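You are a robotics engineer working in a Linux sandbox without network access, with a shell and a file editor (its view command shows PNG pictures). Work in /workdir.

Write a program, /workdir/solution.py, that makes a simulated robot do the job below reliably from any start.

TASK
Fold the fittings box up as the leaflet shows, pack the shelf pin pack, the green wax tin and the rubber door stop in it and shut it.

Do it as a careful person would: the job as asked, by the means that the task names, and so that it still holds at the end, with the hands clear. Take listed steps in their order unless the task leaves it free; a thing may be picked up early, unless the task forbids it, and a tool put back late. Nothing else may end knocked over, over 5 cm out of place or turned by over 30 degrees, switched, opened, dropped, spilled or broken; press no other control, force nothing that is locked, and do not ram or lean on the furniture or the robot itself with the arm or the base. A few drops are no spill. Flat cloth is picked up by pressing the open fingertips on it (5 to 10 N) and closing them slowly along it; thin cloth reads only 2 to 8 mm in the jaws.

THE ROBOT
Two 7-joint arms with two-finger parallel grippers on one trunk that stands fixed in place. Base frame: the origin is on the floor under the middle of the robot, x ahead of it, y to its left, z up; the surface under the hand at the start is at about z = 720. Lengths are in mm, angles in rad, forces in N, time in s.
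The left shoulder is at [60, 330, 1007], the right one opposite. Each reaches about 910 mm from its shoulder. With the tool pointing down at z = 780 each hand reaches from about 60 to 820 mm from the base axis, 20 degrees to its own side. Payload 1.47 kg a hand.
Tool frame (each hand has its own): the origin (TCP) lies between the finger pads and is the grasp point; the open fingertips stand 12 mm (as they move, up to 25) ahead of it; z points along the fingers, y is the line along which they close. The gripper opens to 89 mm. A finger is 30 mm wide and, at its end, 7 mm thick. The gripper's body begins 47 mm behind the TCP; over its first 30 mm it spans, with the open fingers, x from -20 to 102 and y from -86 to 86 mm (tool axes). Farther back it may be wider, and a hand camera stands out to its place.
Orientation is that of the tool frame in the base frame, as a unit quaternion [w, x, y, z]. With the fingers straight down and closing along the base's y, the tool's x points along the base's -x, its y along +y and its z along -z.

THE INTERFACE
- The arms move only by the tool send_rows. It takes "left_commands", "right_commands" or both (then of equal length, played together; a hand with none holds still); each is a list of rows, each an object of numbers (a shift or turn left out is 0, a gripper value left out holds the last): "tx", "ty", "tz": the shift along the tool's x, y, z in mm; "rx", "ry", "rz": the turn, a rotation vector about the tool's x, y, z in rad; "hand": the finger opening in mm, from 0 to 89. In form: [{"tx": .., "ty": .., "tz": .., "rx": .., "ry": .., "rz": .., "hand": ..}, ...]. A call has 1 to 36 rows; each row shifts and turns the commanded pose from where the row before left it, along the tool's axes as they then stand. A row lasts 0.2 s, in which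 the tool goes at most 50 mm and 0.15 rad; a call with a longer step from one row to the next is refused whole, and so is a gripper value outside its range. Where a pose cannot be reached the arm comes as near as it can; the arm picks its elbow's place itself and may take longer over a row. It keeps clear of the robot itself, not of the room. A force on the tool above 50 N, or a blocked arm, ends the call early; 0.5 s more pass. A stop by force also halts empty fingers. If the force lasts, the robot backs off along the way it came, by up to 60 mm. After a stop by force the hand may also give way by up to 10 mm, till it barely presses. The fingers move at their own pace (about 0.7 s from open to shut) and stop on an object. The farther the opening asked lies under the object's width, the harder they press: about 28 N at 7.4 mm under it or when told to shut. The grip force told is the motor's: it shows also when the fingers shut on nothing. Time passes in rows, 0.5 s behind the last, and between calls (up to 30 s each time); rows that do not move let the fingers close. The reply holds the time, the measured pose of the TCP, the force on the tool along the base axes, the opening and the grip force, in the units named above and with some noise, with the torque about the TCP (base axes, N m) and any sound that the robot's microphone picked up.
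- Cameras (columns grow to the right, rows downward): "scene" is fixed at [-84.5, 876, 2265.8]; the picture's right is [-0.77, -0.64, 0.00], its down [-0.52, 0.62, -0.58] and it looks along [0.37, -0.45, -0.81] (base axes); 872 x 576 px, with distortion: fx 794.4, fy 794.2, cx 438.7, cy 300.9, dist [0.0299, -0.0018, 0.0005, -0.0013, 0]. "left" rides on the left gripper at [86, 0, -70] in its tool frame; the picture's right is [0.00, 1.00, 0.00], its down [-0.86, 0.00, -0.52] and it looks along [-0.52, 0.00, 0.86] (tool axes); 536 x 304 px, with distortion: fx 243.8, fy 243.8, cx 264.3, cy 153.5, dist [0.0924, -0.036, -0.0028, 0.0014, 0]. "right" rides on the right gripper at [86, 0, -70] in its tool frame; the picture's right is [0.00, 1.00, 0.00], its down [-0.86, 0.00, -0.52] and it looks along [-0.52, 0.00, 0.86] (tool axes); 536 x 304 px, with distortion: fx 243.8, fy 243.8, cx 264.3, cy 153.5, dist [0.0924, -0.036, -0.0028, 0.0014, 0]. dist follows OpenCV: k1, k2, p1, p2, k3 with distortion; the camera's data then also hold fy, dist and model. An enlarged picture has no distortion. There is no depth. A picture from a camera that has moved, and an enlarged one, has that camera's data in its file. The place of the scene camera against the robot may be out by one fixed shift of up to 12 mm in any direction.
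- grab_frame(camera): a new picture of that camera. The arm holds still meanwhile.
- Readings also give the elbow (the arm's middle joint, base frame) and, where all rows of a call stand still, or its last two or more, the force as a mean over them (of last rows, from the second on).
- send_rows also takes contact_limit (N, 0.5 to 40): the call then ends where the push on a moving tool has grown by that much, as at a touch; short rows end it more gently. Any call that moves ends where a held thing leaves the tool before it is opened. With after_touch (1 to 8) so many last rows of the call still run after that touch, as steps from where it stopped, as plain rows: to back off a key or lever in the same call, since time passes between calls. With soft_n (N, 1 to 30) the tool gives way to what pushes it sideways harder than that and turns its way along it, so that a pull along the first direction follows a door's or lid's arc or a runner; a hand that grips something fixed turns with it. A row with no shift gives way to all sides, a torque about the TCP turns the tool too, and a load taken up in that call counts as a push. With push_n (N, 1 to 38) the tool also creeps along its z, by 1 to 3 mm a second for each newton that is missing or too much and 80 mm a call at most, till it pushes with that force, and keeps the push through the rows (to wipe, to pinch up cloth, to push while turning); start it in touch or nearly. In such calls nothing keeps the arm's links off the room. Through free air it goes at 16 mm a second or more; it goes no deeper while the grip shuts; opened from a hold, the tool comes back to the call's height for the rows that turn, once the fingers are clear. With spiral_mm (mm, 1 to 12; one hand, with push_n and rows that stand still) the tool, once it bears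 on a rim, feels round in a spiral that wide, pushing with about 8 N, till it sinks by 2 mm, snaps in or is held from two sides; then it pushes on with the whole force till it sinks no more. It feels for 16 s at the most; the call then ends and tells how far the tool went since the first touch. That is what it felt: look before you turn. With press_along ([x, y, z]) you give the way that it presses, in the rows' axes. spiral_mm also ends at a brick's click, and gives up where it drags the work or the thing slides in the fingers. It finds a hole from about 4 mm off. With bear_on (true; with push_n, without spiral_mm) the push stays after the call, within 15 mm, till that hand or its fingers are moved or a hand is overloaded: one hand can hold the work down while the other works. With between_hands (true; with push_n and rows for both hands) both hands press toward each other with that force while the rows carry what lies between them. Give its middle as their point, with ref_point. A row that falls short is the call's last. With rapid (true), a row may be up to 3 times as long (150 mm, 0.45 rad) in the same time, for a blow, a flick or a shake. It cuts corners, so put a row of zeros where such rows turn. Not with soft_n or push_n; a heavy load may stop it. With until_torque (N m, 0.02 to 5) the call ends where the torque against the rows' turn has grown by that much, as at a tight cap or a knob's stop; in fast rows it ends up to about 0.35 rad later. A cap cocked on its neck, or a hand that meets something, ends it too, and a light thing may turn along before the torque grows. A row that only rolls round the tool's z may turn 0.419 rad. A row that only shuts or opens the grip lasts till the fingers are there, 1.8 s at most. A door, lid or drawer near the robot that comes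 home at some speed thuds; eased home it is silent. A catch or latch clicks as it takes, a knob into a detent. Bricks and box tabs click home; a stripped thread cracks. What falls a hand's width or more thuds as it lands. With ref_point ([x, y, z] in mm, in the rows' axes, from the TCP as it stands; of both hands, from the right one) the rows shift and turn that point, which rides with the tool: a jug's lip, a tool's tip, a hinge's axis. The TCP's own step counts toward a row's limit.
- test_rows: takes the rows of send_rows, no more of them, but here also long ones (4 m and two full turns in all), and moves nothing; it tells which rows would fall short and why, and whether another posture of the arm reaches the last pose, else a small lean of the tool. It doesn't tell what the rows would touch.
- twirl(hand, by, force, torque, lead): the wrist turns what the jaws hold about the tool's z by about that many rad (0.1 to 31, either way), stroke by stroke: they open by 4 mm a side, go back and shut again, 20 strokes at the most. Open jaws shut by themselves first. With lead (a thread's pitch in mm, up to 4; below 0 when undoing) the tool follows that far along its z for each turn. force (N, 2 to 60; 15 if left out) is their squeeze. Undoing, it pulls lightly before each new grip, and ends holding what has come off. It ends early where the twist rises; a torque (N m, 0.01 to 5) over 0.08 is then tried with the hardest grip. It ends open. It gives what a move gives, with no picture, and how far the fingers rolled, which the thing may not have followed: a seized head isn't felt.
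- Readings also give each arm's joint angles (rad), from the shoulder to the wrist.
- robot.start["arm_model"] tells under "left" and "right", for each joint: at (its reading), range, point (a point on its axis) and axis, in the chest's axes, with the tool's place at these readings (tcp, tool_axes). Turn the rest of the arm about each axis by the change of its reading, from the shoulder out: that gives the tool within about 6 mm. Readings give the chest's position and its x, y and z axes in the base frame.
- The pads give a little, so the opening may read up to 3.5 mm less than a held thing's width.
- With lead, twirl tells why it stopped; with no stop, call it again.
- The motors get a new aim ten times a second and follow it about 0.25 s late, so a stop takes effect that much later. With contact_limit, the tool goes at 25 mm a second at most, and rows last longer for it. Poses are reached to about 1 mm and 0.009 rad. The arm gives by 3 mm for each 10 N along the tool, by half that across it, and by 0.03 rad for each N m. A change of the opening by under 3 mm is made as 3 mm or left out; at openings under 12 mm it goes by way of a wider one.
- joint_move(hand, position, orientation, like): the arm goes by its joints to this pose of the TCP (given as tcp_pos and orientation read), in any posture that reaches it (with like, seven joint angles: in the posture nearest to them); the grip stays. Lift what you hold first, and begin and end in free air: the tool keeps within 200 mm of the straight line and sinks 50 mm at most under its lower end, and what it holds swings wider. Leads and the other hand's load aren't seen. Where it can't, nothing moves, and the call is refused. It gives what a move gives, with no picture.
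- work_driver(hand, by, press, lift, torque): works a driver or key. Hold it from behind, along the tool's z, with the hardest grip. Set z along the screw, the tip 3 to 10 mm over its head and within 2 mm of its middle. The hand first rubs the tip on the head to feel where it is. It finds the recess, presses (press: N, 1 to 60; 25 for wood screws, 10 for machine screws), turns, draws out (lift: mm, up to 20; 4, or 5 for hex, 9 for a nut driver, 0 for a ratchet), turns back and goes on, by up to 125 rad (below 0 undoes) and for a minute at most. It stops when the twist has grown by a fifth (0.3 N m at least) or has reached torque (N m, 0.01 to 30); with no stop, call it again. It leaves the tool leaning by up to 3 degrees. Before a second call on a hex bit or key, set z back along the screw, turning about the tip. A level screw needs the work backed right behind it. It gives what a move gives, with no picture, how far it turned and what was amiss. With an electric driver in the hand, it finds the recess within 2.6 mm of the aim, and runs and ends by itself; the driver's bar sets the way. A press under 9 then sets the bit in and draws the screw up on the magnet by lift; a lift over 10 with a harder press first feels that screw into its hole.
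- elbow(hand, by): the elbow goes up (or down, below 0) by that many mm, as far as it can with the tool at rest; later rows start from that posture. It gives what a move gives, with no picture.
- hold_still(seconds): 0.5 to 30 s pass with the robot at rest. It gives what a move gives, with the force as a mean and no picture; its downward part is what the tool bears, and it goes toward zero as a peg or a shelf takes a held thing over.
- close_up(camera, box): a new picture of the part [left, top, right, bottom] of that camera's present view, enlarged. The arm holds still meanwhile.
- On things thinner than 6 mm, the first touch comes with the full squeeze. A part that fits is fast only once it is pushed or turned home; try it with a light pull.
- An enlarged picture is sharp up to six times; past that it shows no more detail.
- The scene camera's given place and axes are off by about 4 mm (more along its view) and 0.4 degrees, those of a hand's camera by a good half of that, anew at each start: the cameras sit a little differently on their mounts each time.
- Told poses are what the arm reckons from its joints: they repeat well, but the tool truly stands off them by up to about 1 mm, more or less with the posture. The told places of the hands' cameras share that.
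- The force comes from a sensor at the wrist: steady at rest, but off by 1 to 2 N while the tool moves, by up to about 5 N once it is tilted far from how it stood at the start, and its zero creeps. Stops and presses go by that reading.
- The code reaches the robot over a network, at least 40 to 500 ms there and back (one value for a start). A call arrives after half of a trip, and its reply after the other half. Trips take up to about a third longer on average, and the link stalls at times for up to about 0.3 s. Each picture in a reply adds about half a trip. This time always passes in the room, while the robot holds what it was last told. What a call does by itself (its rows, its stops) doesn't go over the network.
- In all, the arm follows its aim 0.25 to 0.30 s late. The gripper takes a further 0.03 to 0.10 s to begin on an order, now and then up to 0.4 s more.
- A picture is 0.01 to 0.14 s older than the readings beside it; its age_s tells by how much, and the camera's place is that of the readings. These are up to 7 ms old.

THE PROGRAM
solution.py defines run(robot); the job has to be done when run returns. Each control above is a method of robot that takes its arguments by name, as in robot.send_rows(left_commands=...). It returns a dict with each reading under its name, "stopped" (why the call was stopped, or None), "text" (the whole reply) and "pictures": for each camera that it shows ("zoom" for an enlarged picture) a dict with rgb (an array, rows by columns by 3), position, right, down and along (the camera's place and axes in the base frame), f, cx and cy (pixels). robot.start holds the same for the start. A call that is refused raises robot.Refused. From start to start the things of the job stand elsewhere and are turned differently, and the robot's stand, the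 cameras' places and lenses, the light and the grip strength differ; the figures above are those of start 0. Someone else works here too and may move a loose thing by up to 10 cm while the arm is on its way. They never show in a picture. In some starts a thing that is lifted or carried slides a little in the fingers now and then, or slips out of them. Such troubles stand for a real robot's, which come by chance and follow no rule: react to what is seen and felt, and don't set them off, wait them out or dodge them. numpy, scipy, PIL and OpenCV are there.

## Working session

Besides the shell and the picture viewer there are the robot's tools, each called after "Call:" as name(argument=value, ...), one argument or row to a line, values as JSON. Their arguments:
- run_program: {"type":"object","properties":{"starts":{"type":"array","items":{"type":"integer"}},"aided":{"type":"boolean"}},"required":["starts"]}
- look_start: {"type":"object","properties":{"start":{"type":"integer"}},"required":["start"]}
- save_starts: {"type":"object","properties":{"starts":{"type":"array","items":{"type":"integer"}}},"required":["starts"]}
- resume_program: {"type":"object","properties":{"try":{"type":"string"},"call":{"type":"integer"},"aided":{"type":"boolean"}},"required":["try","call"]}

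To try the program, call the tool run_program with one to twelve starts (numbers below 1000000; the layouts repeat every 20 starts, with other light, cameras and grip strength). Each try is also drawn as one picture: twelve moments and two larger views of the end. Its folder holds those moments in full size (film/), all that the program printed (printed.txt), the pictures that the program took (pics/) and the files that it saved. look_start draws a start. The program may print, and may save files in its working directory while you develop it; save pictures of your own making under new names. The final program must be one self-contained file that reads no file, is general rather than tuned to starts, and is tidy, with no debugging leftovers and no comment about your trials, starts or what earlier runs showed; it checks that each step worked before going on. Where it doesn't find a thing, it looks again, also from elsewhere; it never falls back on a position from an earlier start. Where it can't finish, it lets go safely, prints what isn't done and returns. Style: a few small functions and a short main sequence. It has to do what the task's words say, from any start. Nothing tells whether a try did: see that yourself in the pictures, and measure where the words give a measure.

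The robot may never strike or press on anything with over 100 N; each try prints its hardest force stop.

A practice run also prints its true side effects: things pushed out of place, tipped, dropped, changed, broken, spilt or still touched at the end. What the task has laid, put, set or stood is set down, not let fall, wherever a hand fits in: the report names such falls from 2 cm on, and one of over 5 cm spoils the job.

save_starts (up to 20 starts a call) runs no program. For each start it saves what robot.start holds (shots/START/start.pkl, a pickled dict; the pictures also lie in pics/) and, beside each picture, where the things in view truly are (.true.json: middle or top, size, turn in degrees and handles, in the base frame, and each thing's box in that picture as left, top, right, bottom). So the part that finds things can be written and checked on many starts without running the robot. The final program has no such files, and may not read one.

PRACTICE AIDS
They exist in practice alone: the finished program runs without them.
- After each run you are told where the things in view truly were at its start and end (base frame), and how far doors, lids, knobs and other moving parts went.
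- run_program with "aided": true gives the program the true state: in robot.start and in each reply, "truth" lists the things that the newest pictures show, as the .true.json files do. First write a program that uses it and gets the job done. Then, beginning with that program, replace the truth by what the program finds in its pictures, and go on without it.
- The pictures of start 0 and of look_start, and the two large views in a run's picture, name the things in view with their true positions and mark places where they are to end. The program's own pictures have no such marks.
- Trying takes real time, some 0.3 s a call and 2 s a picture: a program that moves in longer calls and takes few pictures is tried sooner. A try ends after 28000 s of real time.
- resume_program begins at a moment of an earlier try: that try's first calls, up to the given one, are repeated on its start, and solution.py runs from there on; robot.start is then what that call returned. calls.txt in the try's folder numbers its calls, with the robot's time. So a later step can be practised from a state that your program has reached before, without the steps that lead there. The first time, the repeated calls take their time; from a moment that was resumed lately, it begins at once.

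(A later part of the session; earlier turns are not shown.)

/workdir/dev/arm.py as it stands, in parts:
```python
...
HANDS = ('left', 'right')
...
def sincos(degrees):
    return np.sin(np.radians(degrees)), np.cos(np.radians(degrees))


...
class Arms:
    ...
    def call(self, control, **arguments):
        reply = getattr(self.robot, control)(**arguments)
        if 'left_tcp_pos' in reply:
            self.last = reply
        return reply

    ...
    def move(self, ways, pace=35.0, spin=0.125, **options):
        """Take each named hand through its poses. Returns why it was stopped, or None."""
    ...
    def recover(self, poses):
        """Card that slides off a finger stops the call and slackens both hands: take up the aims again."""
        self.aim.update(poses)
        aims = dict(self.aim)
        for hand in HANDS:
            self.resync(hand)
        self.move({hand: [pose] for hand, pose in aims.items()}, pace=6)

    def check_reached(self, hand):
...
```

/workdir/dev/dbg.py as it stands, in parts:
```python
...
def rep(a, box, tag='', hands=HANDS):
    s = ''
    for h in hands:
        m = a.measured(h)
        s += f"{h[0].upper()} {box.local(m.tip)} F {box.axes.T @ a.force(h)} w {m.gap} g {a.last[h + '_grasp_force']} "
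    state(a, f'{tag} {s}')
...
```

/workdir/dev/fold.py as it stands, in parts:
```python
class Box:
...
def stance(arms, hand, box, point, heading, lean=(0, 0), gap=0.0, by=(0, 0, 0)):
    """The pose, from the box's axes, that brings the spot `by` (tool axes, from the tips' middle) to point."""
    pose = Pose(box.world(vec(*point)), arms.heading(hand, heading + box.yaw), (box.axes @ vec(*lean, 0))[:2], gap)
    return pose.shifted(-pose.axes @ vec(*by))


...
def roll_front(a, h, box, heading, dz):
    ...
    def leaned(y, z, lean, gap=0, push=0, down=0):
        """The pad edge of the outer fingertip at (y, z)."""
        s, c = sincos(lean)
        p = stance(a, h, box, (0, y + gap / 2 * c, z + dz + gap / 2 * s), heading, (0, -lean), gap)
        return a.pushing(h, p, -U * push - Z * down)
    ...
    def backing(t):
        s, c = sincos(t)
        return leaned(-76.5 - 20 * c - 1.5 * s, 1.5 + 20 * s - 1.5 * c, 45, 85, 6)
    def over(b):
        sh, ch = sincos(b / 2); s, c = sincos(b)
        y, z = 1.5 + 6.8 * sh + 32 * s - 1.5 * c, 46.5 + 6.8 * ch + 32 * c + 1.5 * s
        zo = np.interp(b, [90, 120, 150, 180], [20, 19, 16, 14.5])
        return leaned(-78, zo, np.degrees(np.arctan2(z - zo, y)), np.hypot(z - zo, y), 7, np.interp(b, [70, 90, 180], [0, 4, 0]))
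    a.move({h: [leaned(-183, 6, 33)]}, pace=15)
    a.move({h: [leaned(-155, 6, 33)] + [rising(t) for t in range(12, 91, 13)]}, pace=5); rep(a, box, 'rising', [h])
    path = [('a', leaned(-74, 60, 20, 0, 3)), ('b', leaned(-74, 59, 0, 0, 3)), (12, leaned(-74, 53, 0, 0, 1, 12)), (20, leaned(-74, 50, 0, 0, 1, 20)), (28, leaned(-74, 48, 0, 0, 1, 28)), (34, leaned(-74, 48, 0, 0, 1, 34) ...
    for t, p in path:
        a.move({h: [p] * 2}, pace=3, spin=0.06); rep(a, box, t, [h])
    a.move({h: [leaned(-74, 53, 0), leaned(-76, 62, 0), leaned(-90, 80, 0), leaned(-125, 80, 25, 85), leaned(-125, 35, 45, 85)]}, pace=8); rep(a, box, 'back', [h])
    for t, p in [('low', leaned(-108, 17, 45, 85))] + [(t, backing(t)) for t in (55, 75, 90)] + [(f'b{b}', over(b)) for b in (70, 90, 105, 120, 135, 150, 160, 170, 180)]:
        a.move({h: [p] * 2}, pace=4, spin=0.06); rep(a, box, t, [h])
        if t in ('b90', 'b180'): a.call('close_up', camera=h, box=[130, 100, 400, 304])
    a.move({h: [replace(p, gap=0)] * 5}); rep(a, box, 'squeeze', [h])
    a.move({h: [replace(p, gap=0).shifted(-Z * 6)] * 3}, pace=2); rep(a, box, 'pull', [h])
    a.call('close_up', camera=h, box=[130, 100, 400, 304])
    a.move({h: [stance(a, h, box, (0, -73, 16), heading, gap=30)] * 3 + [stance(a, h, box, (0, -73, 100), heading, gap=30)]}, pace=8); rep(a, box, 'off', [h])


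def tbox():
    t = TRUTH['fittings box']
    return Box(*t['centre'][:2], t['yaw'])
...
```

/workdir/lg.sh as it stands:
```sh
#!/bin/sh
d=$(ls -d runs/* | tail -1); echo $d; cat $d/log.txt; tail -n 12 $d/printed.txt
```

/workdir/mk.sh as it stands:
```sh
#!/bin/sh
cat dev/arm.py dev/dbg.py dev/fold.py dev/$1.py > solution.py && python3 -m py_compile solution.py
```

Call:
resume_program(
  try="024_start1",
  call=66,
  aided=true,
)

```text
start 1: the program ran to its end; ended at 277 s after 47 calls; force stops 0; side effects: fb box is still touched; picture: runs/034_start1/film.png
truly, at the start (base frame, mm): fittings box middle [538.0, -135.0, 722.0], turned -157.0 degrees; shelf pin pack middle [634.0, 244.0, 733.0], turned 9.0 degrees; fittings box inside top [539.0, -136.0, 723.0], turned -157.0 degrees; green wax tin middle [458.0, 93.0, 732.0], turned -17.0 degrees; rubber door stop middle [559.0, 119.0, 735.0], turned -4.0 degrees; fittings box right side middle [424.0, -184.0, 722.0], turned to -0.0 degrees (shut 90.0, open 0.0); fittings box inner wall middle [478.0, 3.0, 722.0], turned to 0.0 degrees (shut 90.0, open 0.0); watch cushion middle [433.0, 370.0, 737.0], turned -90.0 degrees; fittings box right front ear middle [384.0, -91.0, 722.0], turned to -0.0 degrees (shut 90.0, open 0.0); fittings box right back ear middle [464.0, -275.0, 722.0], turned to 0.0 degrees (shut 90.0, open 0.0); watch cushion middle [513.0, 370.0, 737.0], turned -90.0 degrees; fittings box wall top middle [488.0, -20.0, 722.0], turned to 0.0 degrees (shut 90.0, open 0.0); fittings box front wall middle [498.0, -44.0, 722.0], turned to -0.0 degrees (shut 90.0, open 0.0); fittings box back wall middle [577.0, -226.0, 722.0], turned to -0.1 degrees (shut 90.0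, open 0.0); watch cushion middle [593.0, 370.0, 737.0], turned -90.0 degrees; fittings box left front ear middle [611.0, 8.0, 722.0], turned to -0.0 degrees (shut 90.0, open 0.0)
truly, at the end (base frame, mm): fittings box middle [519.0, -179.0, 721.0], turned -180.0 degrees; shelf pin pack middle [634.0, 244.0, 733.0], turned 9.0 degrees; fittings box inside top [519.0, -180.0, 723.0], turned -180.0 degrees; green wax tin middle [458.0, 93.0, 732.0], turned -17.0 degrees; rubber door stop middle [559.0, 119.0, 735.0], turned -4.0 degrees; fittings box back wall middle [519.0, -278.0, 721.0], turned to 0.0 degrees (shut 90.0, open 0.0); fittings box inner wall middle [519.0, -94.0, 776.0], turned to 39.0 degrees (shut 90.0, open 0.0); fittings box left back ear middle [596.0, -252.0, 744.0], turned to 90.0 degrees (shut 90.0, open 0.0); fittings box right back ear middle [443.0, -255.0, 744.0], turned to 83.5 degrees (shut 90.0, open 0.0); fittings box wall top middle [519.0, -75.0, 760.0], turned to 53.2 degrees (shut 90.0, open 0.0); fittings box front wall middle [519.0, -88.0, 739.0], turned to 51.9 degrees (shut 90.0, open 0.0); fittings box right side middle [417.0, -179.0, 744.0], turned to 89.4 degrees (shut 90.0, open 0.0); fittings box left side middle [621.0, -178.0, 744.0], turned to 89.4 degrees (shut 90.0, open 0.0); fittings box right front ear middle [446.0, -104.0, 744.0], turned to 87.6 degrees (shut 90.0, open 0.0); fittings box left front ear middle [592.0, -104.0, 744.0], turned to 88.6 degrees (shut 90.0, open 0.0); fittings box lid middle [520.0, -372.0, 721.0], turned to -0.0 degrees (shut 90.0, open 0.0)
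truly, parts that move: fittings box right side turns from 90 (shut) to 0 (open) degrees: -0 at the start, -0 to 89.4 on the way, 89.4 at the end; fittings box inner wall turns from 90 (shut) to 0 (open) degrees: 0 at the start, 0 to 69.5 on the way, 39 at the end; fittings box right front ear turns from 90 (shut) to 0 (open) degrees: -0 at the start, -0 to 90.1 on the way, 87.6 at the end; fittings box right back ear turns from 90 (shut) to 0 (open) degrees: 0 at the start, 0 to 83.5 on the way, 83.5 at the end; fittings box wall top turns from 90 (shut) to 0 (open) degrees: 0 at the start, 0 to 92.7 on the way, 53.2 at the end; fittings box front wall turns from 90 (shut) to 0 (open) degrees: -0 at the start, -0.1 to 90.6 on the way, 51.9 at the end; fittings box back wall turns from 90 (shut) to 0 (open) degrees: -0.1 at the start, -0.1 to -0 on the way, 0 at the end; fittings box left front ear turns from 90 (shut) to 0 (open) degrees: -0 at the start, -0 to 91.6 on the way, 88.6 at the end
```

```bash
cd /workdir && ./lg.sh | cut -c1-260 | sed 's/ R \[ *0\.[0-9] 4[0-9][^|]*\] t / t /' | tail -n +8
```

```text
off L [  -0.4 -187.1   14.7] F [ 0.1 -0.   0.5] w 0.0 g 22.9 t 219.5 box [517.0, -176.0, 721.0] -180.0 0 | inner_wall=26.2 wall_top=6.0
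rising L [  0.4 -80.2  57.1] F [-0.3 -2.6  0.7] w 0.0 g 22.6  [17] t 227.7 box [517.0, -176.0, 721.0] -180.0 0 | front_wall=84.8 inner_wall=34.1 Rfront_ear=89.0 wall_top=10.9
a L [  0.9 -73.1  59.5] F [ 0.7 -2.5  0.8] w 0.0 g 22.4  [18] t 229.6 box [517.0, -176.0, 721.0] -180.0 0 | front_wall=90.6 Rfront_ear=90.1
b L [  0.7 -72.1  61.2] F [-0.2 -1.9  3.8] w 0.0 g 23.0  [19] t 231.7 box [517.0, -176.0, 721.0] -180.0 0 | inner_wall=35.8 wall_top=12.1
12 L [  0.5 -69.5  56.8] F [-0.1  0.8 12.7] w 0.0 g 23.0  [20] t 233.6 box [517.0, -176.0, 721.0] -180.0 0 | front_wall=89.9 inner_wall=52.9 wall_top=17.5
20 L [  0.3 -68.1  54.3] F [ 0.2  1.8 19.5] w 0.0 g 22.4  [21] t 235.1 box [517.0, -176.0, 721.0] -180.0 0 | inner_wall=61.0 wall_top=23.5
28 L [  0.5 -69.5  49.5] F [-0.3  0.  21.9] w 0.0 g 22.8  [22] t 236.5 box [517.0, -176.0, 721.0] -180.0 0 | front_wall=83.8 inner_wall=49.1 Lfront_ear=90.8 Rfront_ear=88.9 wall_top=64.2
34 L [  0.5 -69.4  48. ] F [-0.8  0.8 24.7] w 0.0 g 22.8  [23] t 238.0 box [517.0, -176.0, 721.0] -180.0 0 | front_wall=83.0 inner_wall=42.1 Lfront_ear=89.0 Lside=88.3 Rside=88.3 wall_top=76.7
back L [ -0.4 -95.4  64.4] F [-0.  -0.5  0. ] w 85.0 g 0.0  [24] t 242.4 box [517.0, -176.0, 721.0] -180.0 0 | front_wall=51.0 inner_wall=31.5 Rfront_ear=87.6 wall_top=38.3
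low L [ -0.4 -78.2  47.3] F [ 0.2 -0.3 -0.1] w 85.0 g 0.1  [25] t 244.7 box [517.0, -176.0, 721.0] -180.0 0 | 
55 L [  0.3 -57.8  47.7] F [-0.2 -2.5 -0.4] w 85.8 g 0.9  [26] t 246.8 box [517.0, -176.0, 721.0] -180.0 0 | front_wall=57.8
75 L [  0.4 -52.2  50.4] F [-0.6 -4.1 -1.3] w 86.1 g 2.6  [27] t 248.1 box [517.0, -176.0, 721.0] -180.0 0 | front_wall=73.7 Rfront_ear=88.2
90 L [  0.4 -48.1  51.3] F [-0.2 -5.1 -1.7] w 86.4 g 3.5  [28] t 249.4 box [517.0, -176.0, 721.0] -180.0 0 | front_wall=85.3 Rfront_ear=89.2
b70 L [  0.3 -59.2  43.8] F [ 1.2 -5.8  1.5] w 57.0 g 2.4  [29] t 251.5 box [517.0, -176.0, 721.0] -180.0 0 | front_wall=90.4 Lfront_ear=90.0 Rfront_ear=89.9
STOP stopped in row 5 (left hand): the held thing left the tool; the commanded pose is now the measured one
b90 L [  1.8 -56.9  34. ] F [-1.7 -1.5  1.6] w 50.8 g 1.1  [31] t 254.9 box [518.0, -178.0, 721.0] -180.0 0 | front_wall=86.8 inner_wall=40.7 Rfront_ear=89.3 wall_top=54.3
b105 L [  2.  -56.9  29.2] F [-0.5 -2.4  1.3] w 44.8 g 2.3  [33] t 256.7 box [518.0, -178.0, 721.0] -180.0 0 | front_wall=89.0 inner_wall=46.0 wall_top=61.4
STOP stopped in row 4 (left hand): the held thing left the tool; the commanded pose is now the measured one
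b120 L [  2.  -57.7  26.2] F [ 0.7 -3.2  2.3] w 39.9 g 4.0  [35] t 260.4 box [518.0, -178.0, 721.0] -180.0 0 | front_wall=86.5 inner_wall=52.7 wall_top=67.8
b135 L [  1.9 -59.8  22.5] F [ 1.1 -4.6  3.8] w 31.8 g 5.9  [36] t 261.7 box [518.0, -178.0, 721.0] -180.0 0 | front_wall=89.2 inner_wall=58.8 wall_top=75.0
STOP stopped in row 3 (left hand): the held thing left the tool; the commanded pose is now the measured one
b150 L [  0.8 -62.6  20.4] F [ 0.1 -2.4  5.8] w 25.9 g 3.2  [38] t 264.8 box [519.0, -179.0, 721.0] -180.0 0 | front_wall=88.4 Lside=89.1 Rside=89.1 wall_top=86.7
b160 L [  0.7 -65.6  18.7] F [-0.5 -2.4  5.2] w 19.6 g 5.1  [39] t 266.1 box [519.0, -179.0, 721.0] -180.0 0 | inner_wall=67.3 wall_top=91.5
b170 L [  1.  -65.9  18.5] F [-1.8  1.4  3.9] w 19.2 g 14.5  [40] t 267.4 box [519.0, -179.0, 721.0] -180.0 0 | wall_top=92.7
b180 L [  0.8 -66.2  18.7] F [0.  1.3 6.8] w 19.2 g 28.0  [41] t 268.5 box [519.0, -179.0, 721.0] -180.0 0 | 
squeeze L [  0.8 -66.3  18.7] F [0.1 0.9 7. ] w 19.2 g 28.2  [43] t 270.4 box [519.0, -179.0, 721.0] -180.0 0 | inner_wall=68.6 wall_top=91.9
pull L [  0.8 -66.3  18.7] F [ 4.7 -4.1 17. ] w 18.9 g 28.3  [44] t 272.3 box [519.0, -179.0, 721.0] -180.0 0 | inner_wall=69.5 wall_top=91.3
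off L [  1.3 -74.2  98.5] F [ 0.3 -0.   0.2] w 29.7 g 0.0  [46] t 276.2 box [519.0, -179.0, 721.0] -180.0 0 | front_wall=51.9 inner_wall=39.0 Lfront_ear=88.6 Rfront_ear=87.6 wall_top=53.2
```

```bash
cd /workdir && python3 - <<'EOF'
s = open('dev/arm.py').read()
s = s.replace("""        self.move({hand: [pose] for hand, pose in aims.items()}, pace=6)
""", """        for hand in sorted(HANDS, key=lambda hand: hand in poses):
            self.move({hand: [aims[hand]]}, pace=6)
""")
open('dev/arm.py','w').write(s)
s = open('dev/fold.py').read()
i = s.index("    for t, p in [('low'"); j = s.index('def tbox')
new = '''    def closing(y, z, lean, up=0):
        """The pad edge of the inner fingertip at (y, z), the outer pad on the front wall."""
        s, c = sincos(lean)
        gap = max(0, (y + 78) * c + (z - (48 if lean < 0 else z)) * s)
        return leaned(y - gap * c, z - gap * s, lean, gap, 2, -up)
    for t, p in [('low', leaned(-108, 17, 45, 85))] + [(t, backing(t)) for t in (55, 75, 90)] + [(f'b{b}', over(b)) for b in (70, 90, 105, 120, 135)] + [('c1', closing(-51, 20, 5)), ('c2', closing(-55, 18, -6)), ('c3', closing(-60, 18, -8, 3)), ('c4', closing(-65, 18, -8, 6)), ('c5', closing(-70, 18, -8, 6))]:
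        a.move({h: [p] * 2}, pace=4, spin=0.06); rep(a, box, t, [h])
    a.move({h: [replace(p, gap=0)] * 5}); rep(a, box, 'squeeze', [h])
    a.call('close_up', camera=h, box=[130, 100, 400, 304])
    a.move({h: [leaned(-73, 16, 0, 0, 0, 15)] * 3}, pace=2); rep(a, box, 'pull', [h])
    a.move({h: [stance(a, h, box, (0, -73, 16), heading, gap=30)] * 3 + [stance(a, h, box, (0, -73, 100), heading, gap=30)]}, pace=8); rep(a, box, 'off', [h])


'''
open('dev/fold.py','w').write(s[:i]+new+s[j:])
EOF
./mk.sh e11
```

```text
(no output)
```

Call:
resume_program(
  try="024_start1",
  call=66,
  aided=true,
)

```text
start 1: the program ran to its end; ended at 278 s after 45 calls; force stops 0; side effects: fb box is still touched; picture: runs/035_start1/film.png
truly, at the start (base frame, mm): fittings box middle [538.0, -135.0, 722.0], turned -157.0 degrees; shelf pin pack middle [634.0, 244.0, 733.0], turned 9.0 degrees; fittings box inside top [539.0, -136.0, 723.0], turned -157.0 degrees; green wax tin middle [458.0, 93.0, 732.0], turned -17.0 degrees; rubber door stop middle [559.0, 119.0, 735.0], turned -4.0 degrees; fittings box right side middle [424.0, -184.0, 722.0], turned to -0.0 degrees (shut 90.0, open 0.0); fittings box inner wall middle [478.0, 3.0, 722.0], turned to 0.0 degrees (shut 90.0, open 0.0); watch cushion middle [433.0, 370.0, 737.0], turned -90.0 degrees; fittings box right front ear middle [384.0, -91.0, 722.0], turned to -0.0 degrees (shut 90.0, open 0.0); fittings box right back ear middle [464.0, -275.0, 722.0], turned to 0.0 degrees (shut 90.0, open 0.0); watch cushion middle [513.0, 370.0, 737.0], turned -90.0 degrees; fittings box wall top middle [488.0, -20.0, 722.0], turned to 0.0 degrees (shut 90.0, open 0.0); fittings box front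 wall middle [498.0, -44.0, 722.0], turned to -0.0 degrees (shut 90.0, open 0.0); fittings box back wall middle [577.0, -226.0, 722.0], turned to -0.1 degrees (shut 90.0, open 0.0); watch cushion middle [593.0, 370.0, 737.0], turned -90.0 degrees; fittings box left front ear middle [611.0, 8.0, 722.0], turned to -0.0 degrees (shut 90.0, open 0.0)
truly, at the end (base frame, mm): fittings box middle [518.0, -177.0, 721.0], turned -180.0 degrees; shelf pin pack middle [634.0, 244.0, 733.0], turned 9.0 degrees; fittings box inside top [518.0, -178.0, 723.0], turned -180.0 degrees; green wax tin middle [458.0, 93.0, 732.0], turned -17.0 degrees; rubber door stop middle [559.0, 119.0, 735.0], turned -4.0 degrees; fittings box back wall middle [518.0, -276.0, 721.0], turned to 0.0 degrees (shut 90.0, open 0.0); fittings box wall top middle [518.0, -103.0, 767.0], turned to 78.2 degrees (shut 90.0, open 0.0); fittings box left back ear middle [594.0, -250.0, 744.0], turned to 90.0 degrees (shut 90.0, open 0.0); fittings box right back ear middle [442.0, -253.0, 744.0], turned to 83.5 degrees (shut 90.0, open 0.0); fittings box inner wall middle [518.0, -107.0, 746.0], turned to 100.7 degrees (shut 90.0, open 0.0); fittings box front wall middle [518.0, -100.0, 744.0], turned to 89.5 degrees (shut 90.0, open 0.0); fittings box right side middle [416.0, -177.0, 744.0], turned to 89.7 degrees (shut 90.0, open 0.0); fittings box left side middle [620.0, -176.0, 744.0], turned to 89.7 degrees (shut 90.0, open 0.0); fittings box right front ear middle [445.0, -103.0, 744.0], turned to 89.6 degrees (shut 90.0, open 0.0); fittings box left front ear middle [591.0, -103.0, 744.0], turned to 89.6 degrees (shut 90.0, open 0.0); fittings box lid middle [518.0, -370.0, 722.0], turned to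 -0.0 degrees (shut 90.0, open 0.0)
truly, parts that move: fittings box right side turns from 90 (shut) to 0 (open) degrees: -0 at the start, -0 to 89.7 on the way, 89.7 at the end; fittings box inner wall turns from 90 (shut) to 0 (open) degrees: 0 at the start, 0 to 110.5 on the way, 100.7 at the end; fittings box right front ear turns from 90 (shut) to 0 (open) degrees: -0 at the start, -0 to 90 on the way, 89.6 at the end; fittings box right back ear turns from 90 (shut) to 0 (open) degrees: 0 at the start, 0 to 83.5 on the way, 83.5 at the end; fittings box wall top turns from 90 (shut) to 0 (open) degrees: 0 at the start, 0 to 94.2 on the way, 78.2 at the end; fittings box front wall turns from 90 (shut) to 0 (open) degrees: -0 at the start, -0.1 to 90.5 on the way, 89.5 at the end; fittings box back wall turns from 90 (shut) to 0 (open) degrees: -0.1 at the start, -0.1 to -0 on the way, 0 at the end; fittings box left front ear turns from 90 (shut) to 0 (open) degrees: -0 at the start, -0 to 91.6 on the way, 89.6 at the end
```

```bash
cd /workdir && ./lg.sh | cut -c1-260 | sed 's/ R \[ *0\.[0-9] 4[0-9][^|]*\] t / t /' | tail -n +14
```

```text
28 L [  0.3 -69.8  51. ] F [-0.6  0.5 23.6] w 0.0 g 22.1  [22] t 236.5 box [517.0, -176.0, 721.0] -180.0 0 | front_wall=85.3 inner_wall=52.2 wall_top=53.3
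34 L [  0.4 -70.3  47.9] F [-1.1  0.7 25.5] w 0.0 g 22.8  [23] t 238.0 box [517.0, -176.0, 721.0] -180.0 0 | front_wall=82.7 inner_wall=40.0 Lfront_ear=89.0 Lside=88.9 Rfront_ear=89.0 Rside=88.9 wall_top=79.3
back L [ -0.3 -95.5  64.5] F [-0.  -0.3  0.2] w 85.0 g 0.1  [24] t 242.4 box [517.0, -176.0, 721.0] -180.0 0 | front_wall=50.9 inner_wall=31.6 Rfront_ear=87.6 wall_top=39.6
low L [ -0.5 -78.8  47.3] F [ 0.2 -0.2  0. ] w 85.0 g 0.0  [25] t 244.7 box [517.0, -176.0, 721.0] -180.0 0 | 
55 L [  0.6 -57.3  47.9] F [-0.1 -2.7 -0.2] w 85.8 g 1.4  [26] t 246.8 box [517.0, -176.0, 721.0] -180.0 0 | front_wall=58.8
75 L [  0.3 -52.3  50.3] F [-0.4 -3.8 -1.1] w 86.1 g 2.6  [27] t 248.1 box [517.0, -176.0, 721.0] -180.0 0 | front_wall=73.8 Rfront_ear=88.3
90 L [  0.4 -48.3  51.4] F [ 0.3 -5.2 -1.7] w 86.4 g 3.7  [28] t 249.4 box [517.0, -176.0, 721.0] -180.0 0 | front_wall=84.9 Rfront_ear=89.2
b70 L [  0.1 -59.6  43.8] F [ 1.5 -5.9  1.2] w 56.7 g 2.5  [29] t 251.5 box [518.0, -176.0, 721.0] -180.0 0 | front_wall=89.7 Lfront_ear=90.4
b90 L [  0.4 -57.8  37.3] F [ 0.7 -5.8  3.8] w 50.4 g 2.2  [30] t 253.2 box [518.0, -176.0, 721.0] -180.0 0 | front_wall=90.5 inner_wall=35.9 Rfront_ear=90.0 wall_top=49.8
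STOP stopped in row 4 (left hand): the held thing left the tool; the commanded pose is now the measured one
b105 L [  0.2 -57.1  31.8] F [-1.2 -3.   3.9] w 44.8 g 2.0  [33] t 257.3 box [518.0, -177.0, 721.0] -180.0 0 | front_wall=89.4 inner_wall=42.9 wall_top=60.0
b120 L [  1.1 -57.7  26.6] F [-0.9 -2.9  3.2] w 39.2 g 1.7  [34] t 258.8 box [518.0, -177.0, 721.0] -180.0 0 | front_wall=90.5 inner_wall=48.2 wall_top=68.8
b135 L [  1.5 -60.9  22.8] F [-0.4 -3.1  3.5] w 32.9 g 3.8  [35] t 260.6 box [518.0, -177.0, 721.0] -180.0 0 | front_wall=88.5 inner_wall=55.6 wall_top=77.1
c1 L [  1.7 -62.6  19.2] F [ 0.6 -0.3  3.3] w 27.6 g 1.7  [36] t 262.3 box [518.0, -177.0, 721.0] -180.0 0 | front_wall=89.9 inner_wall=58.5 wall_top=86.1
c2 L [  1.2 -66.9  19.4] F [-0.4  2.4  1.7] w 26.9 g 4.2  [37] t 264.1 box [518.0, -177.0, 721.0] -180.0 0 | front_wall=88.3 inner_wall=61.1 Lfront_ear=89.5 wall_top=92.0
c3 L [  1.1 -69.2  19.9] F [ 2.2  1.4 -0.4] w 23.4 g 3.6  [38] t 265.9 box [518.0, -177.0, 721.0] -180.0 0 | inner_wall=65.0 Lside=89.7 Rside=89.7 wall_top=94.2
c4 L [  1.1 -70.3  20.7] F [ 0.7  3.  -2.1] w 20.3 g 10.6  [39] t 267.6 box [518.0, -177.0, 721.0] -180.0 0 | front_wall=89.2 inner_wall=81.9 Lfront_ear=90.1 wall_top=82.4
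c5 L [  0.7 -71.8  21.2] F [ 0.9  4.8 -1.7] w 15.7 g 13.2  [40] t 269.2 box [518.0, -177.0, 721.0] -180.0 0 | front_wall=90.2 inner_wall=101.4 wall_top=70.7
squeeze L [  0.8 -73.7  21.5] F [ 3.9 -0.4  1.7] w 11.5 g 27.0  [41] t 271.1 box [518.0, -177.0, 721.0] -180.0 0 | inner_wall=110.5 wall_top=69.6
pull L [  0.7 -72.7  20.4] F [ 6.1 -2.7 23.2] w 9.4 g 21.1  [43] t 274.2 box [518.0, -177.0, 721.0] -180.0 0 | inner_wall=106.3 wall_top=74.0
off L [  0.  -73.7  98.7] F [ 0.3 -0.1  0. ] w 29.7 g 0.0  [44] t 277.9 box [518.0, -177.0, 721.0] -180.0 0 | front_wall=89.5 inner_wall=100.7 wall_top=78.2
```

```bash
cd /workdir && ls && cat dev/arm.py && cat dev/dbg.py
```

```text
__pycache__
dev
lg.sh
mk.sh
pics
runs
shots
solution.py
start0
view
import re
import numpy as np
import cv2
from dataclasses import dataclass, replace
from scipy.spatial.transform import Rotation

TABLE = 720.0
X, Y, Z = np.eye(3)
HANDS = ('left', 'right')
JOINT_STIFFNESS = np.array([1500., 1500., 1000., 1000., 1000., 800., 800.])   # N m / rad
TOOL_GIVE = np.diag([0.15, 0.15, 0.3])                                        # mm / N
PAD_WIDTH, PAD_THICK = 31.0, 7.0


class Trouble(Exception):
    """A step did not come off."""


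def vec(*a):
    return np.array(a, float)


def unit(v):
    return np.asarray(v, float) / np.linalg.norm(v)


def turn(axis, degrees):
    return Rotation.from_rotvec(unit(axis) * np.radians(degrees)).as_matrix()


def sincos(degrees):
    return np.sin(np.radians(degrees)), np.cos(np.radians(degrees))


def wrap(degrees, middle=0.0):
    return (degrees - middle + 180.0) % 360.0 - 180.0 + middle


def finger_reach(gap):
    """How far the fingertips stand ahead of the TCP at this opening."""
    return np.sqrt(55.0 ** 2 - (gap / 2 - 9) ** 2) - 30.0


def tool_axes(heading, lean):
    """Fingers down, camera side toward heading, top leaning by lean (degrees toward x and y)."""
    upright = turn(Z, heading) @ np.diag([1., -1., -1.])
    return Rotation.from_rotvec(np.radians([-lean[1], lean[0], 0])).as_matrix() @ upright


@dataclass
class Pose:
    tip: np.ndarray      # the point midway between the fingertips
    heading: float
    lean: np.ndarray
    gap: float

    @property
    def axes(self):
        return tool_axes(self.heading, self.lean)

    @property
    def tcp(self):
        return self.tip - self.axes[:, 2] * finger_reach(self.gap)

    def shifted(self, by):
        return replace(self, tip=self.tip + by)

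    def toward(self, other, t):
        return Pose(*(a + (b - a) * t for a, b in zip(vars(self).values(), vars(other).values())))


class Arms:
    """Both arms, moved along ways of poses."""

    def __init__(self, robot):
        self.robot, self.last = robot, robot.start
        self.carrying = False
        self.model = MODEL or robot.start['arm_model']
        self.aim, self.zero = {}, {hand: np.zeros(3) for hand in HANDS}
        for hand in HANDS:
            self.resync(hand)

    def call(self, control, **arguments):
        reply = getattr(self.robot, control)(**arguments)
        if 'left_tcp_pos' in reply:
            self.last = reply
        return reply

    def heading(self, hand, degrees):
        """The same heading, in the range through which this wrist can roll."""
        return wrap(degrees, 32.0 if hand == 'right' else -32.0)

    def measured(self, hand):
        w, x, y, z = self.last[hand + '_orientation']
        axes = Rotation.from_quat([x, y, z, w]).as_matrix()
        up, gap = -axes[:, 2], self.last[hand + '_opening']
        lean = up[:2] / max(np.hypot(*up[:2]), 1e-9) * np.degrees(np.arccos(min(up[2], 1.0)))
        ahead = tool_axes(0, lean).T @ axes[:, 0]
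        heading = self.heading(hand, np.degrees(np.arctan2(-ahead[1], ahead[0])))
        return Pose(self.last[hand + '_tcp_pos'] + axes[:, 2] * finger_reach(gap), heading, lean, gap)

    def force(self, hand):
        return self.last[hand + '_wrist_force'] - self.zero[hand]

    def tare(self, hand, pose):
        """Come to rest at a pose in free air and take the force and the pose read there as true."""
        self.move({hand: [pose] * 3}, pace=10)
        self.zero[hand] = np.array(self.last[hand + '_wrist_force'])
        self.resync(hand)

    def resync(self, hand):
        now = self.measured(hand)
        gap = self.aim[hand].gap if hand in self.aim else now.gap
        self.aim[hand] = replace(now, gap=gap).shifted(now.axes[:, 2] * (finger_reach(gap) - finger_reach(now.gap)))

    def give(self, hand):
        """The tool's shift for each newton that acts on it (3 x 3), in the present posture."""
        model = self.model[hand]
        moved, shift, points, axes = np.eye(3), np.zeros(3), [], []
        for angle, at, point, axis in zip(self.last[hand + '_joint angles'], model['at'], model['point'], model['axis']):
            points.append(moved @ point + shift)
            axes.append(moved @ axis)
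            step = turn(axes[-1], np.degrees(angle - at))
            moved, shift = step @ moved, step @ (shift - points[-1]) + points[-1]
        levers = np.cross(axes, moved @ model['tcp'] + shift - np.array(points))
        tool = self.aim[hand].axes
        return levers.T @ (levers / JOINT_STIFFNESS[:, None]) / 1000 + tool @ TOOL_GIVE @ tool.T

    def pushing(self, hand, pose, force):
        """The pose to ask for so that the tool stands at pose while it pushes with force."""
        return pose.shifted(self.give(hand) @ force)

    def steps(self, hand, way, pace, spin):
        here, out = self.aim[hand], []
        for there in way:
            angle = Rotation.from_matrix(here.axes.T @ there.axes).magnitude()
            angle = max(angle, np.radians(abs(there.heading - here.heading)))
            n = int(max(np.linalg.norm(there.tcp - here.tcp) / pace, angle / spin, 0)) + 1
            out += [here.toward(there, (i + 1) / n) for i in range(n)]
            here = there
        return out

    def row(self, here, there):
        shift = here.axes.T @ (there.tcp - here.tcp)
        spin = Rotation.from_matrix(here.axes.T @ there.axes).as_rotvec()
        return dict(zip(('tx', 'ty', 'tz', 'rx', 'ry', 'rz', 'hand'),
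                        map(float, (*shift, *spin, np.clip(there.gap, 0, 89)))))

    def move(self, ways, pace=35.0, spin=0.125, **options):
        """Take each named hand through its poses. Returns why it was stopped, or None."""
        plans = {hand: self.steps(hand, way, pace, spin) for hand, way in ways.items()}
        while any(plans.values()):
            count = min(36, max(map(len, plans.values())))
            parts = {hand: (plan + [plan[-1] if plan else self.aim[hand]] * count)[:count] for hand, plan in plans.items()}
            rows = {hand + '_commands': [self.row(*pair) for pair in zip([self.aim[hand]] + part, part)]
                    for hand, part in parts.items()}
            stopped = self.call('send_rows', **rows, **options)['stopped']
            if stopped and 'left the tool' in stopped and not self.carrying:
                count = int(re.search(r'row (\d+)', stopped).group(1))
                self.recover({hand: part[count - 1] for hand, part in parts.items()})
            elif stopped:
                for hand in HANDS:
                    self.resync(hand)
                return stopped
            else:
                for hand, part in parts.items():
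                    self.aim[hand] = part[-1]
                    self.check_reached(hand)
            plans = {hand: plan[count:] for hand, plan in plans.items()}
        return None

    def recover(self, poses):
        """Card that slides off a finger stops the call and slackens both hands: take up the aims again."""
        self.aim.update(poses)
        aims = dict(self.aim)
        for hand in HANDS:
            self.resync(hand)
        for hand in sorted(HANDS, key=lambda hand: hand in poses):
            self.move({hand: [aims[hand]]}, pace=6)

    def check_reached(self, hand):
        is_at, aim = self.measured(hand), self.aim[hand]
        miss = is_at.tcp - aim.tcp - self.give(hand) @ self.force(hand)
        if np.linalg.norm(miss) > 12 or Rotation.from_matrix(is_at.axes.T @ aim.axes).magnitude() > 0.1:
            self.resync(hand)
            raise Trouble(f'the {hand} hand cannot reach {aim.tip.round()}')

# ---------------- development only ----------------
import json, pickle, os
_log = open('log.txt', 'w')
_print = print
def print(*a, **k): _print(*a, file=_log, flush=True, **k)
np.set_printoptions(precision=1, suppress=True, linewidth=220)
TRUTH = {}
NCALL = [0]
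_call = Arms.call
def _note(r):
    for t in r.get('truth') or []: TRUTH[t['name']] = t
def call(self, control, **kw):
    r = _call(self, control, **kw); _note(r); NCALL[0] += 1
    if r.get('stopped'): print('STOP', r['stopped'])
    for l in r['text'].split('\n'):
        if l.startswith('sound') and 'none' not in l.lower() or 'short' in l: print('   >>', l[:300])
    return r
Arms.call = call
SHOWN = {}
def angles():
    out = []
    for k, t in sorted(TRUTH.items()):
        if 'now' in t and 'fittings' in k and abs(t['now'] - SHOWN.get(k, 0)) > 0.5:
            SHOWN[k] = t['now']
            out.append(f"{k[13:].replace('right ', 'R').replace('left ', 'L').replace(' ', '_')}={t['now']}")
    return ' '.join(out)
def state(a, tag=''):
    t = TRUTH['fittings box']
    print(tag, f'[{NCALL[0]}] t', a.last['t'], 'box', t['centre'], t['yaw'], t['tilt'], '|', angles())
def rep(a, box, tag='', hands=HANDS):
    s = ''
    for h in hands:
        m = a.measured(h)
        s += f"{h[0].upper()} {box.local(m.tip)} F {box.axes.T @ a.force(h)} w {m.gap} g {a.last[h + '_grasp_force']} "
    state(a, f'{tag} {s}')
def scene_zoom(a, p, r=230):
    c = (a.robot.start.get('pictures') or {}).get('scene') or SCENE
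    d = np.array(p) - c['position']; z = d @ c['along']
    u, v, k = c['f'] * (d @ c['right']) / z + c['cx'], c['f'] * (d @ c['down']) / z + c['cy'], c['f'] * r / z
    box = np.clip([u - 1.5 * k, v - k, u + 1.5 * k, v + k], 0, [872, 576, 872, 576])
    return a.call('close_up', camera='scene', box=[int(b) for b in box])
SCENE = {'position': [291.8, -829.3, 1334.7], 'right': [0.9293, -0.3693, 0.0], 'down': [-0.2001, -0.5035, -0.8405], 'along': [0.3104, 0.7811, -0.5418], 'f': 704.0, 'cx': 438.7, 'cy': 300.9}
MODEL = {'left': {'at': [0.68801, -0.26267, -0.24958, 2.12476, -0.0672, 1.27252, -2.67507], 'range': [[-3.05433, 3.05433], [-2.02458, 2.05949], [-3.05433, 3.05433], [-0.05236, 3.15905], [-3.05433, 3.05433], [-1.65806, 3.10669], [-3.05433, 3.05433]], 'point': [[60.0, 330.0, 0.0], [60.0, 330.0, 0.0], [1.2, 378.3, 282.9], [47.4, 357.1, 296.2], [362.5, 204.4, 269.4], [362.5, 204.4, 269.4], [430.3, 170.2, 172.4]], 'axis': [[0.0, 0.0, -1.0], [0.635, 0.7725, 0.0], [0.2006, -0.1649, -0.9657], [0.431, 0.9001, -0.0641], [-0.8537, 0.4298, 0.294], [0.4497, 0.8932, 0.0001], [0.0001, -0.0001, 1.0]], 'slides': [False, False, False, False, False, False, False], 'tcp': [430.3, 170.2, 22.6], 'tool_axes': [[-1.0, -0.0001, 0.0001], [-0.0001, 1.0, 0.0001], [-0.0001, 0.0001, -1.0]]}, 'right': {'at': [1.47533, -0.43825, -0.86446, 2.01638, -0.33179, 1.42558, -2.43386], 'range': [[-3.05433, 3.05433], [-2.02458, 2.05949], [-3.05433, 3.05433], [-0.05236, 3.15905], [-3.05433, 3.05433], [-1.65806, 3.10669], [-3.05433, 3.05433]], 'point': [[60.0, -330.0, 0.0], [60.0, -330.0, 0.0], [48.1, -453.8, 265.3], [90.8, -426.9, 279.8], [372.5, -218.5, 303.7], [372.5, -218.5, 303.7], [430.4, -168.9, 207.0]], 'axis': [[0.0, 0.0, 1.0], [-0.9954, 0.0954, 0.0], [-0.0405, -0.4224, 0.9055], [-0.5804, 0.7476, 0.3228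], [0.7513, 0.6445, -0.1418], [-0.651, 0.759, 0.0003], [0.0021, 0.0022, -1.0]], 'slides': [False, False, False, False, False, False, False], 'tcp': [430.7, -168.5, 57.2], 'tool_axes': [[-1.0, -0.0012, -0.0021], [-0.0012, 1.0, 0.0022], [0.0021, 0.0022, -1.0]]}}
def resume_sync(a):
    for h in HANDS:
        if np.linalg.norm(a.force(h)) > 4: a.aim[h] = a.pushing(h, a.aim[h], -a.force(h))
def probe(a, ways):
    rows = {h + '_commands': [a.row(p, q) for p, q in zip([a.aim[h]] + w, w)] for h, w in ways.items()}
    return a.robot.test_rows(**rows)['text']
```

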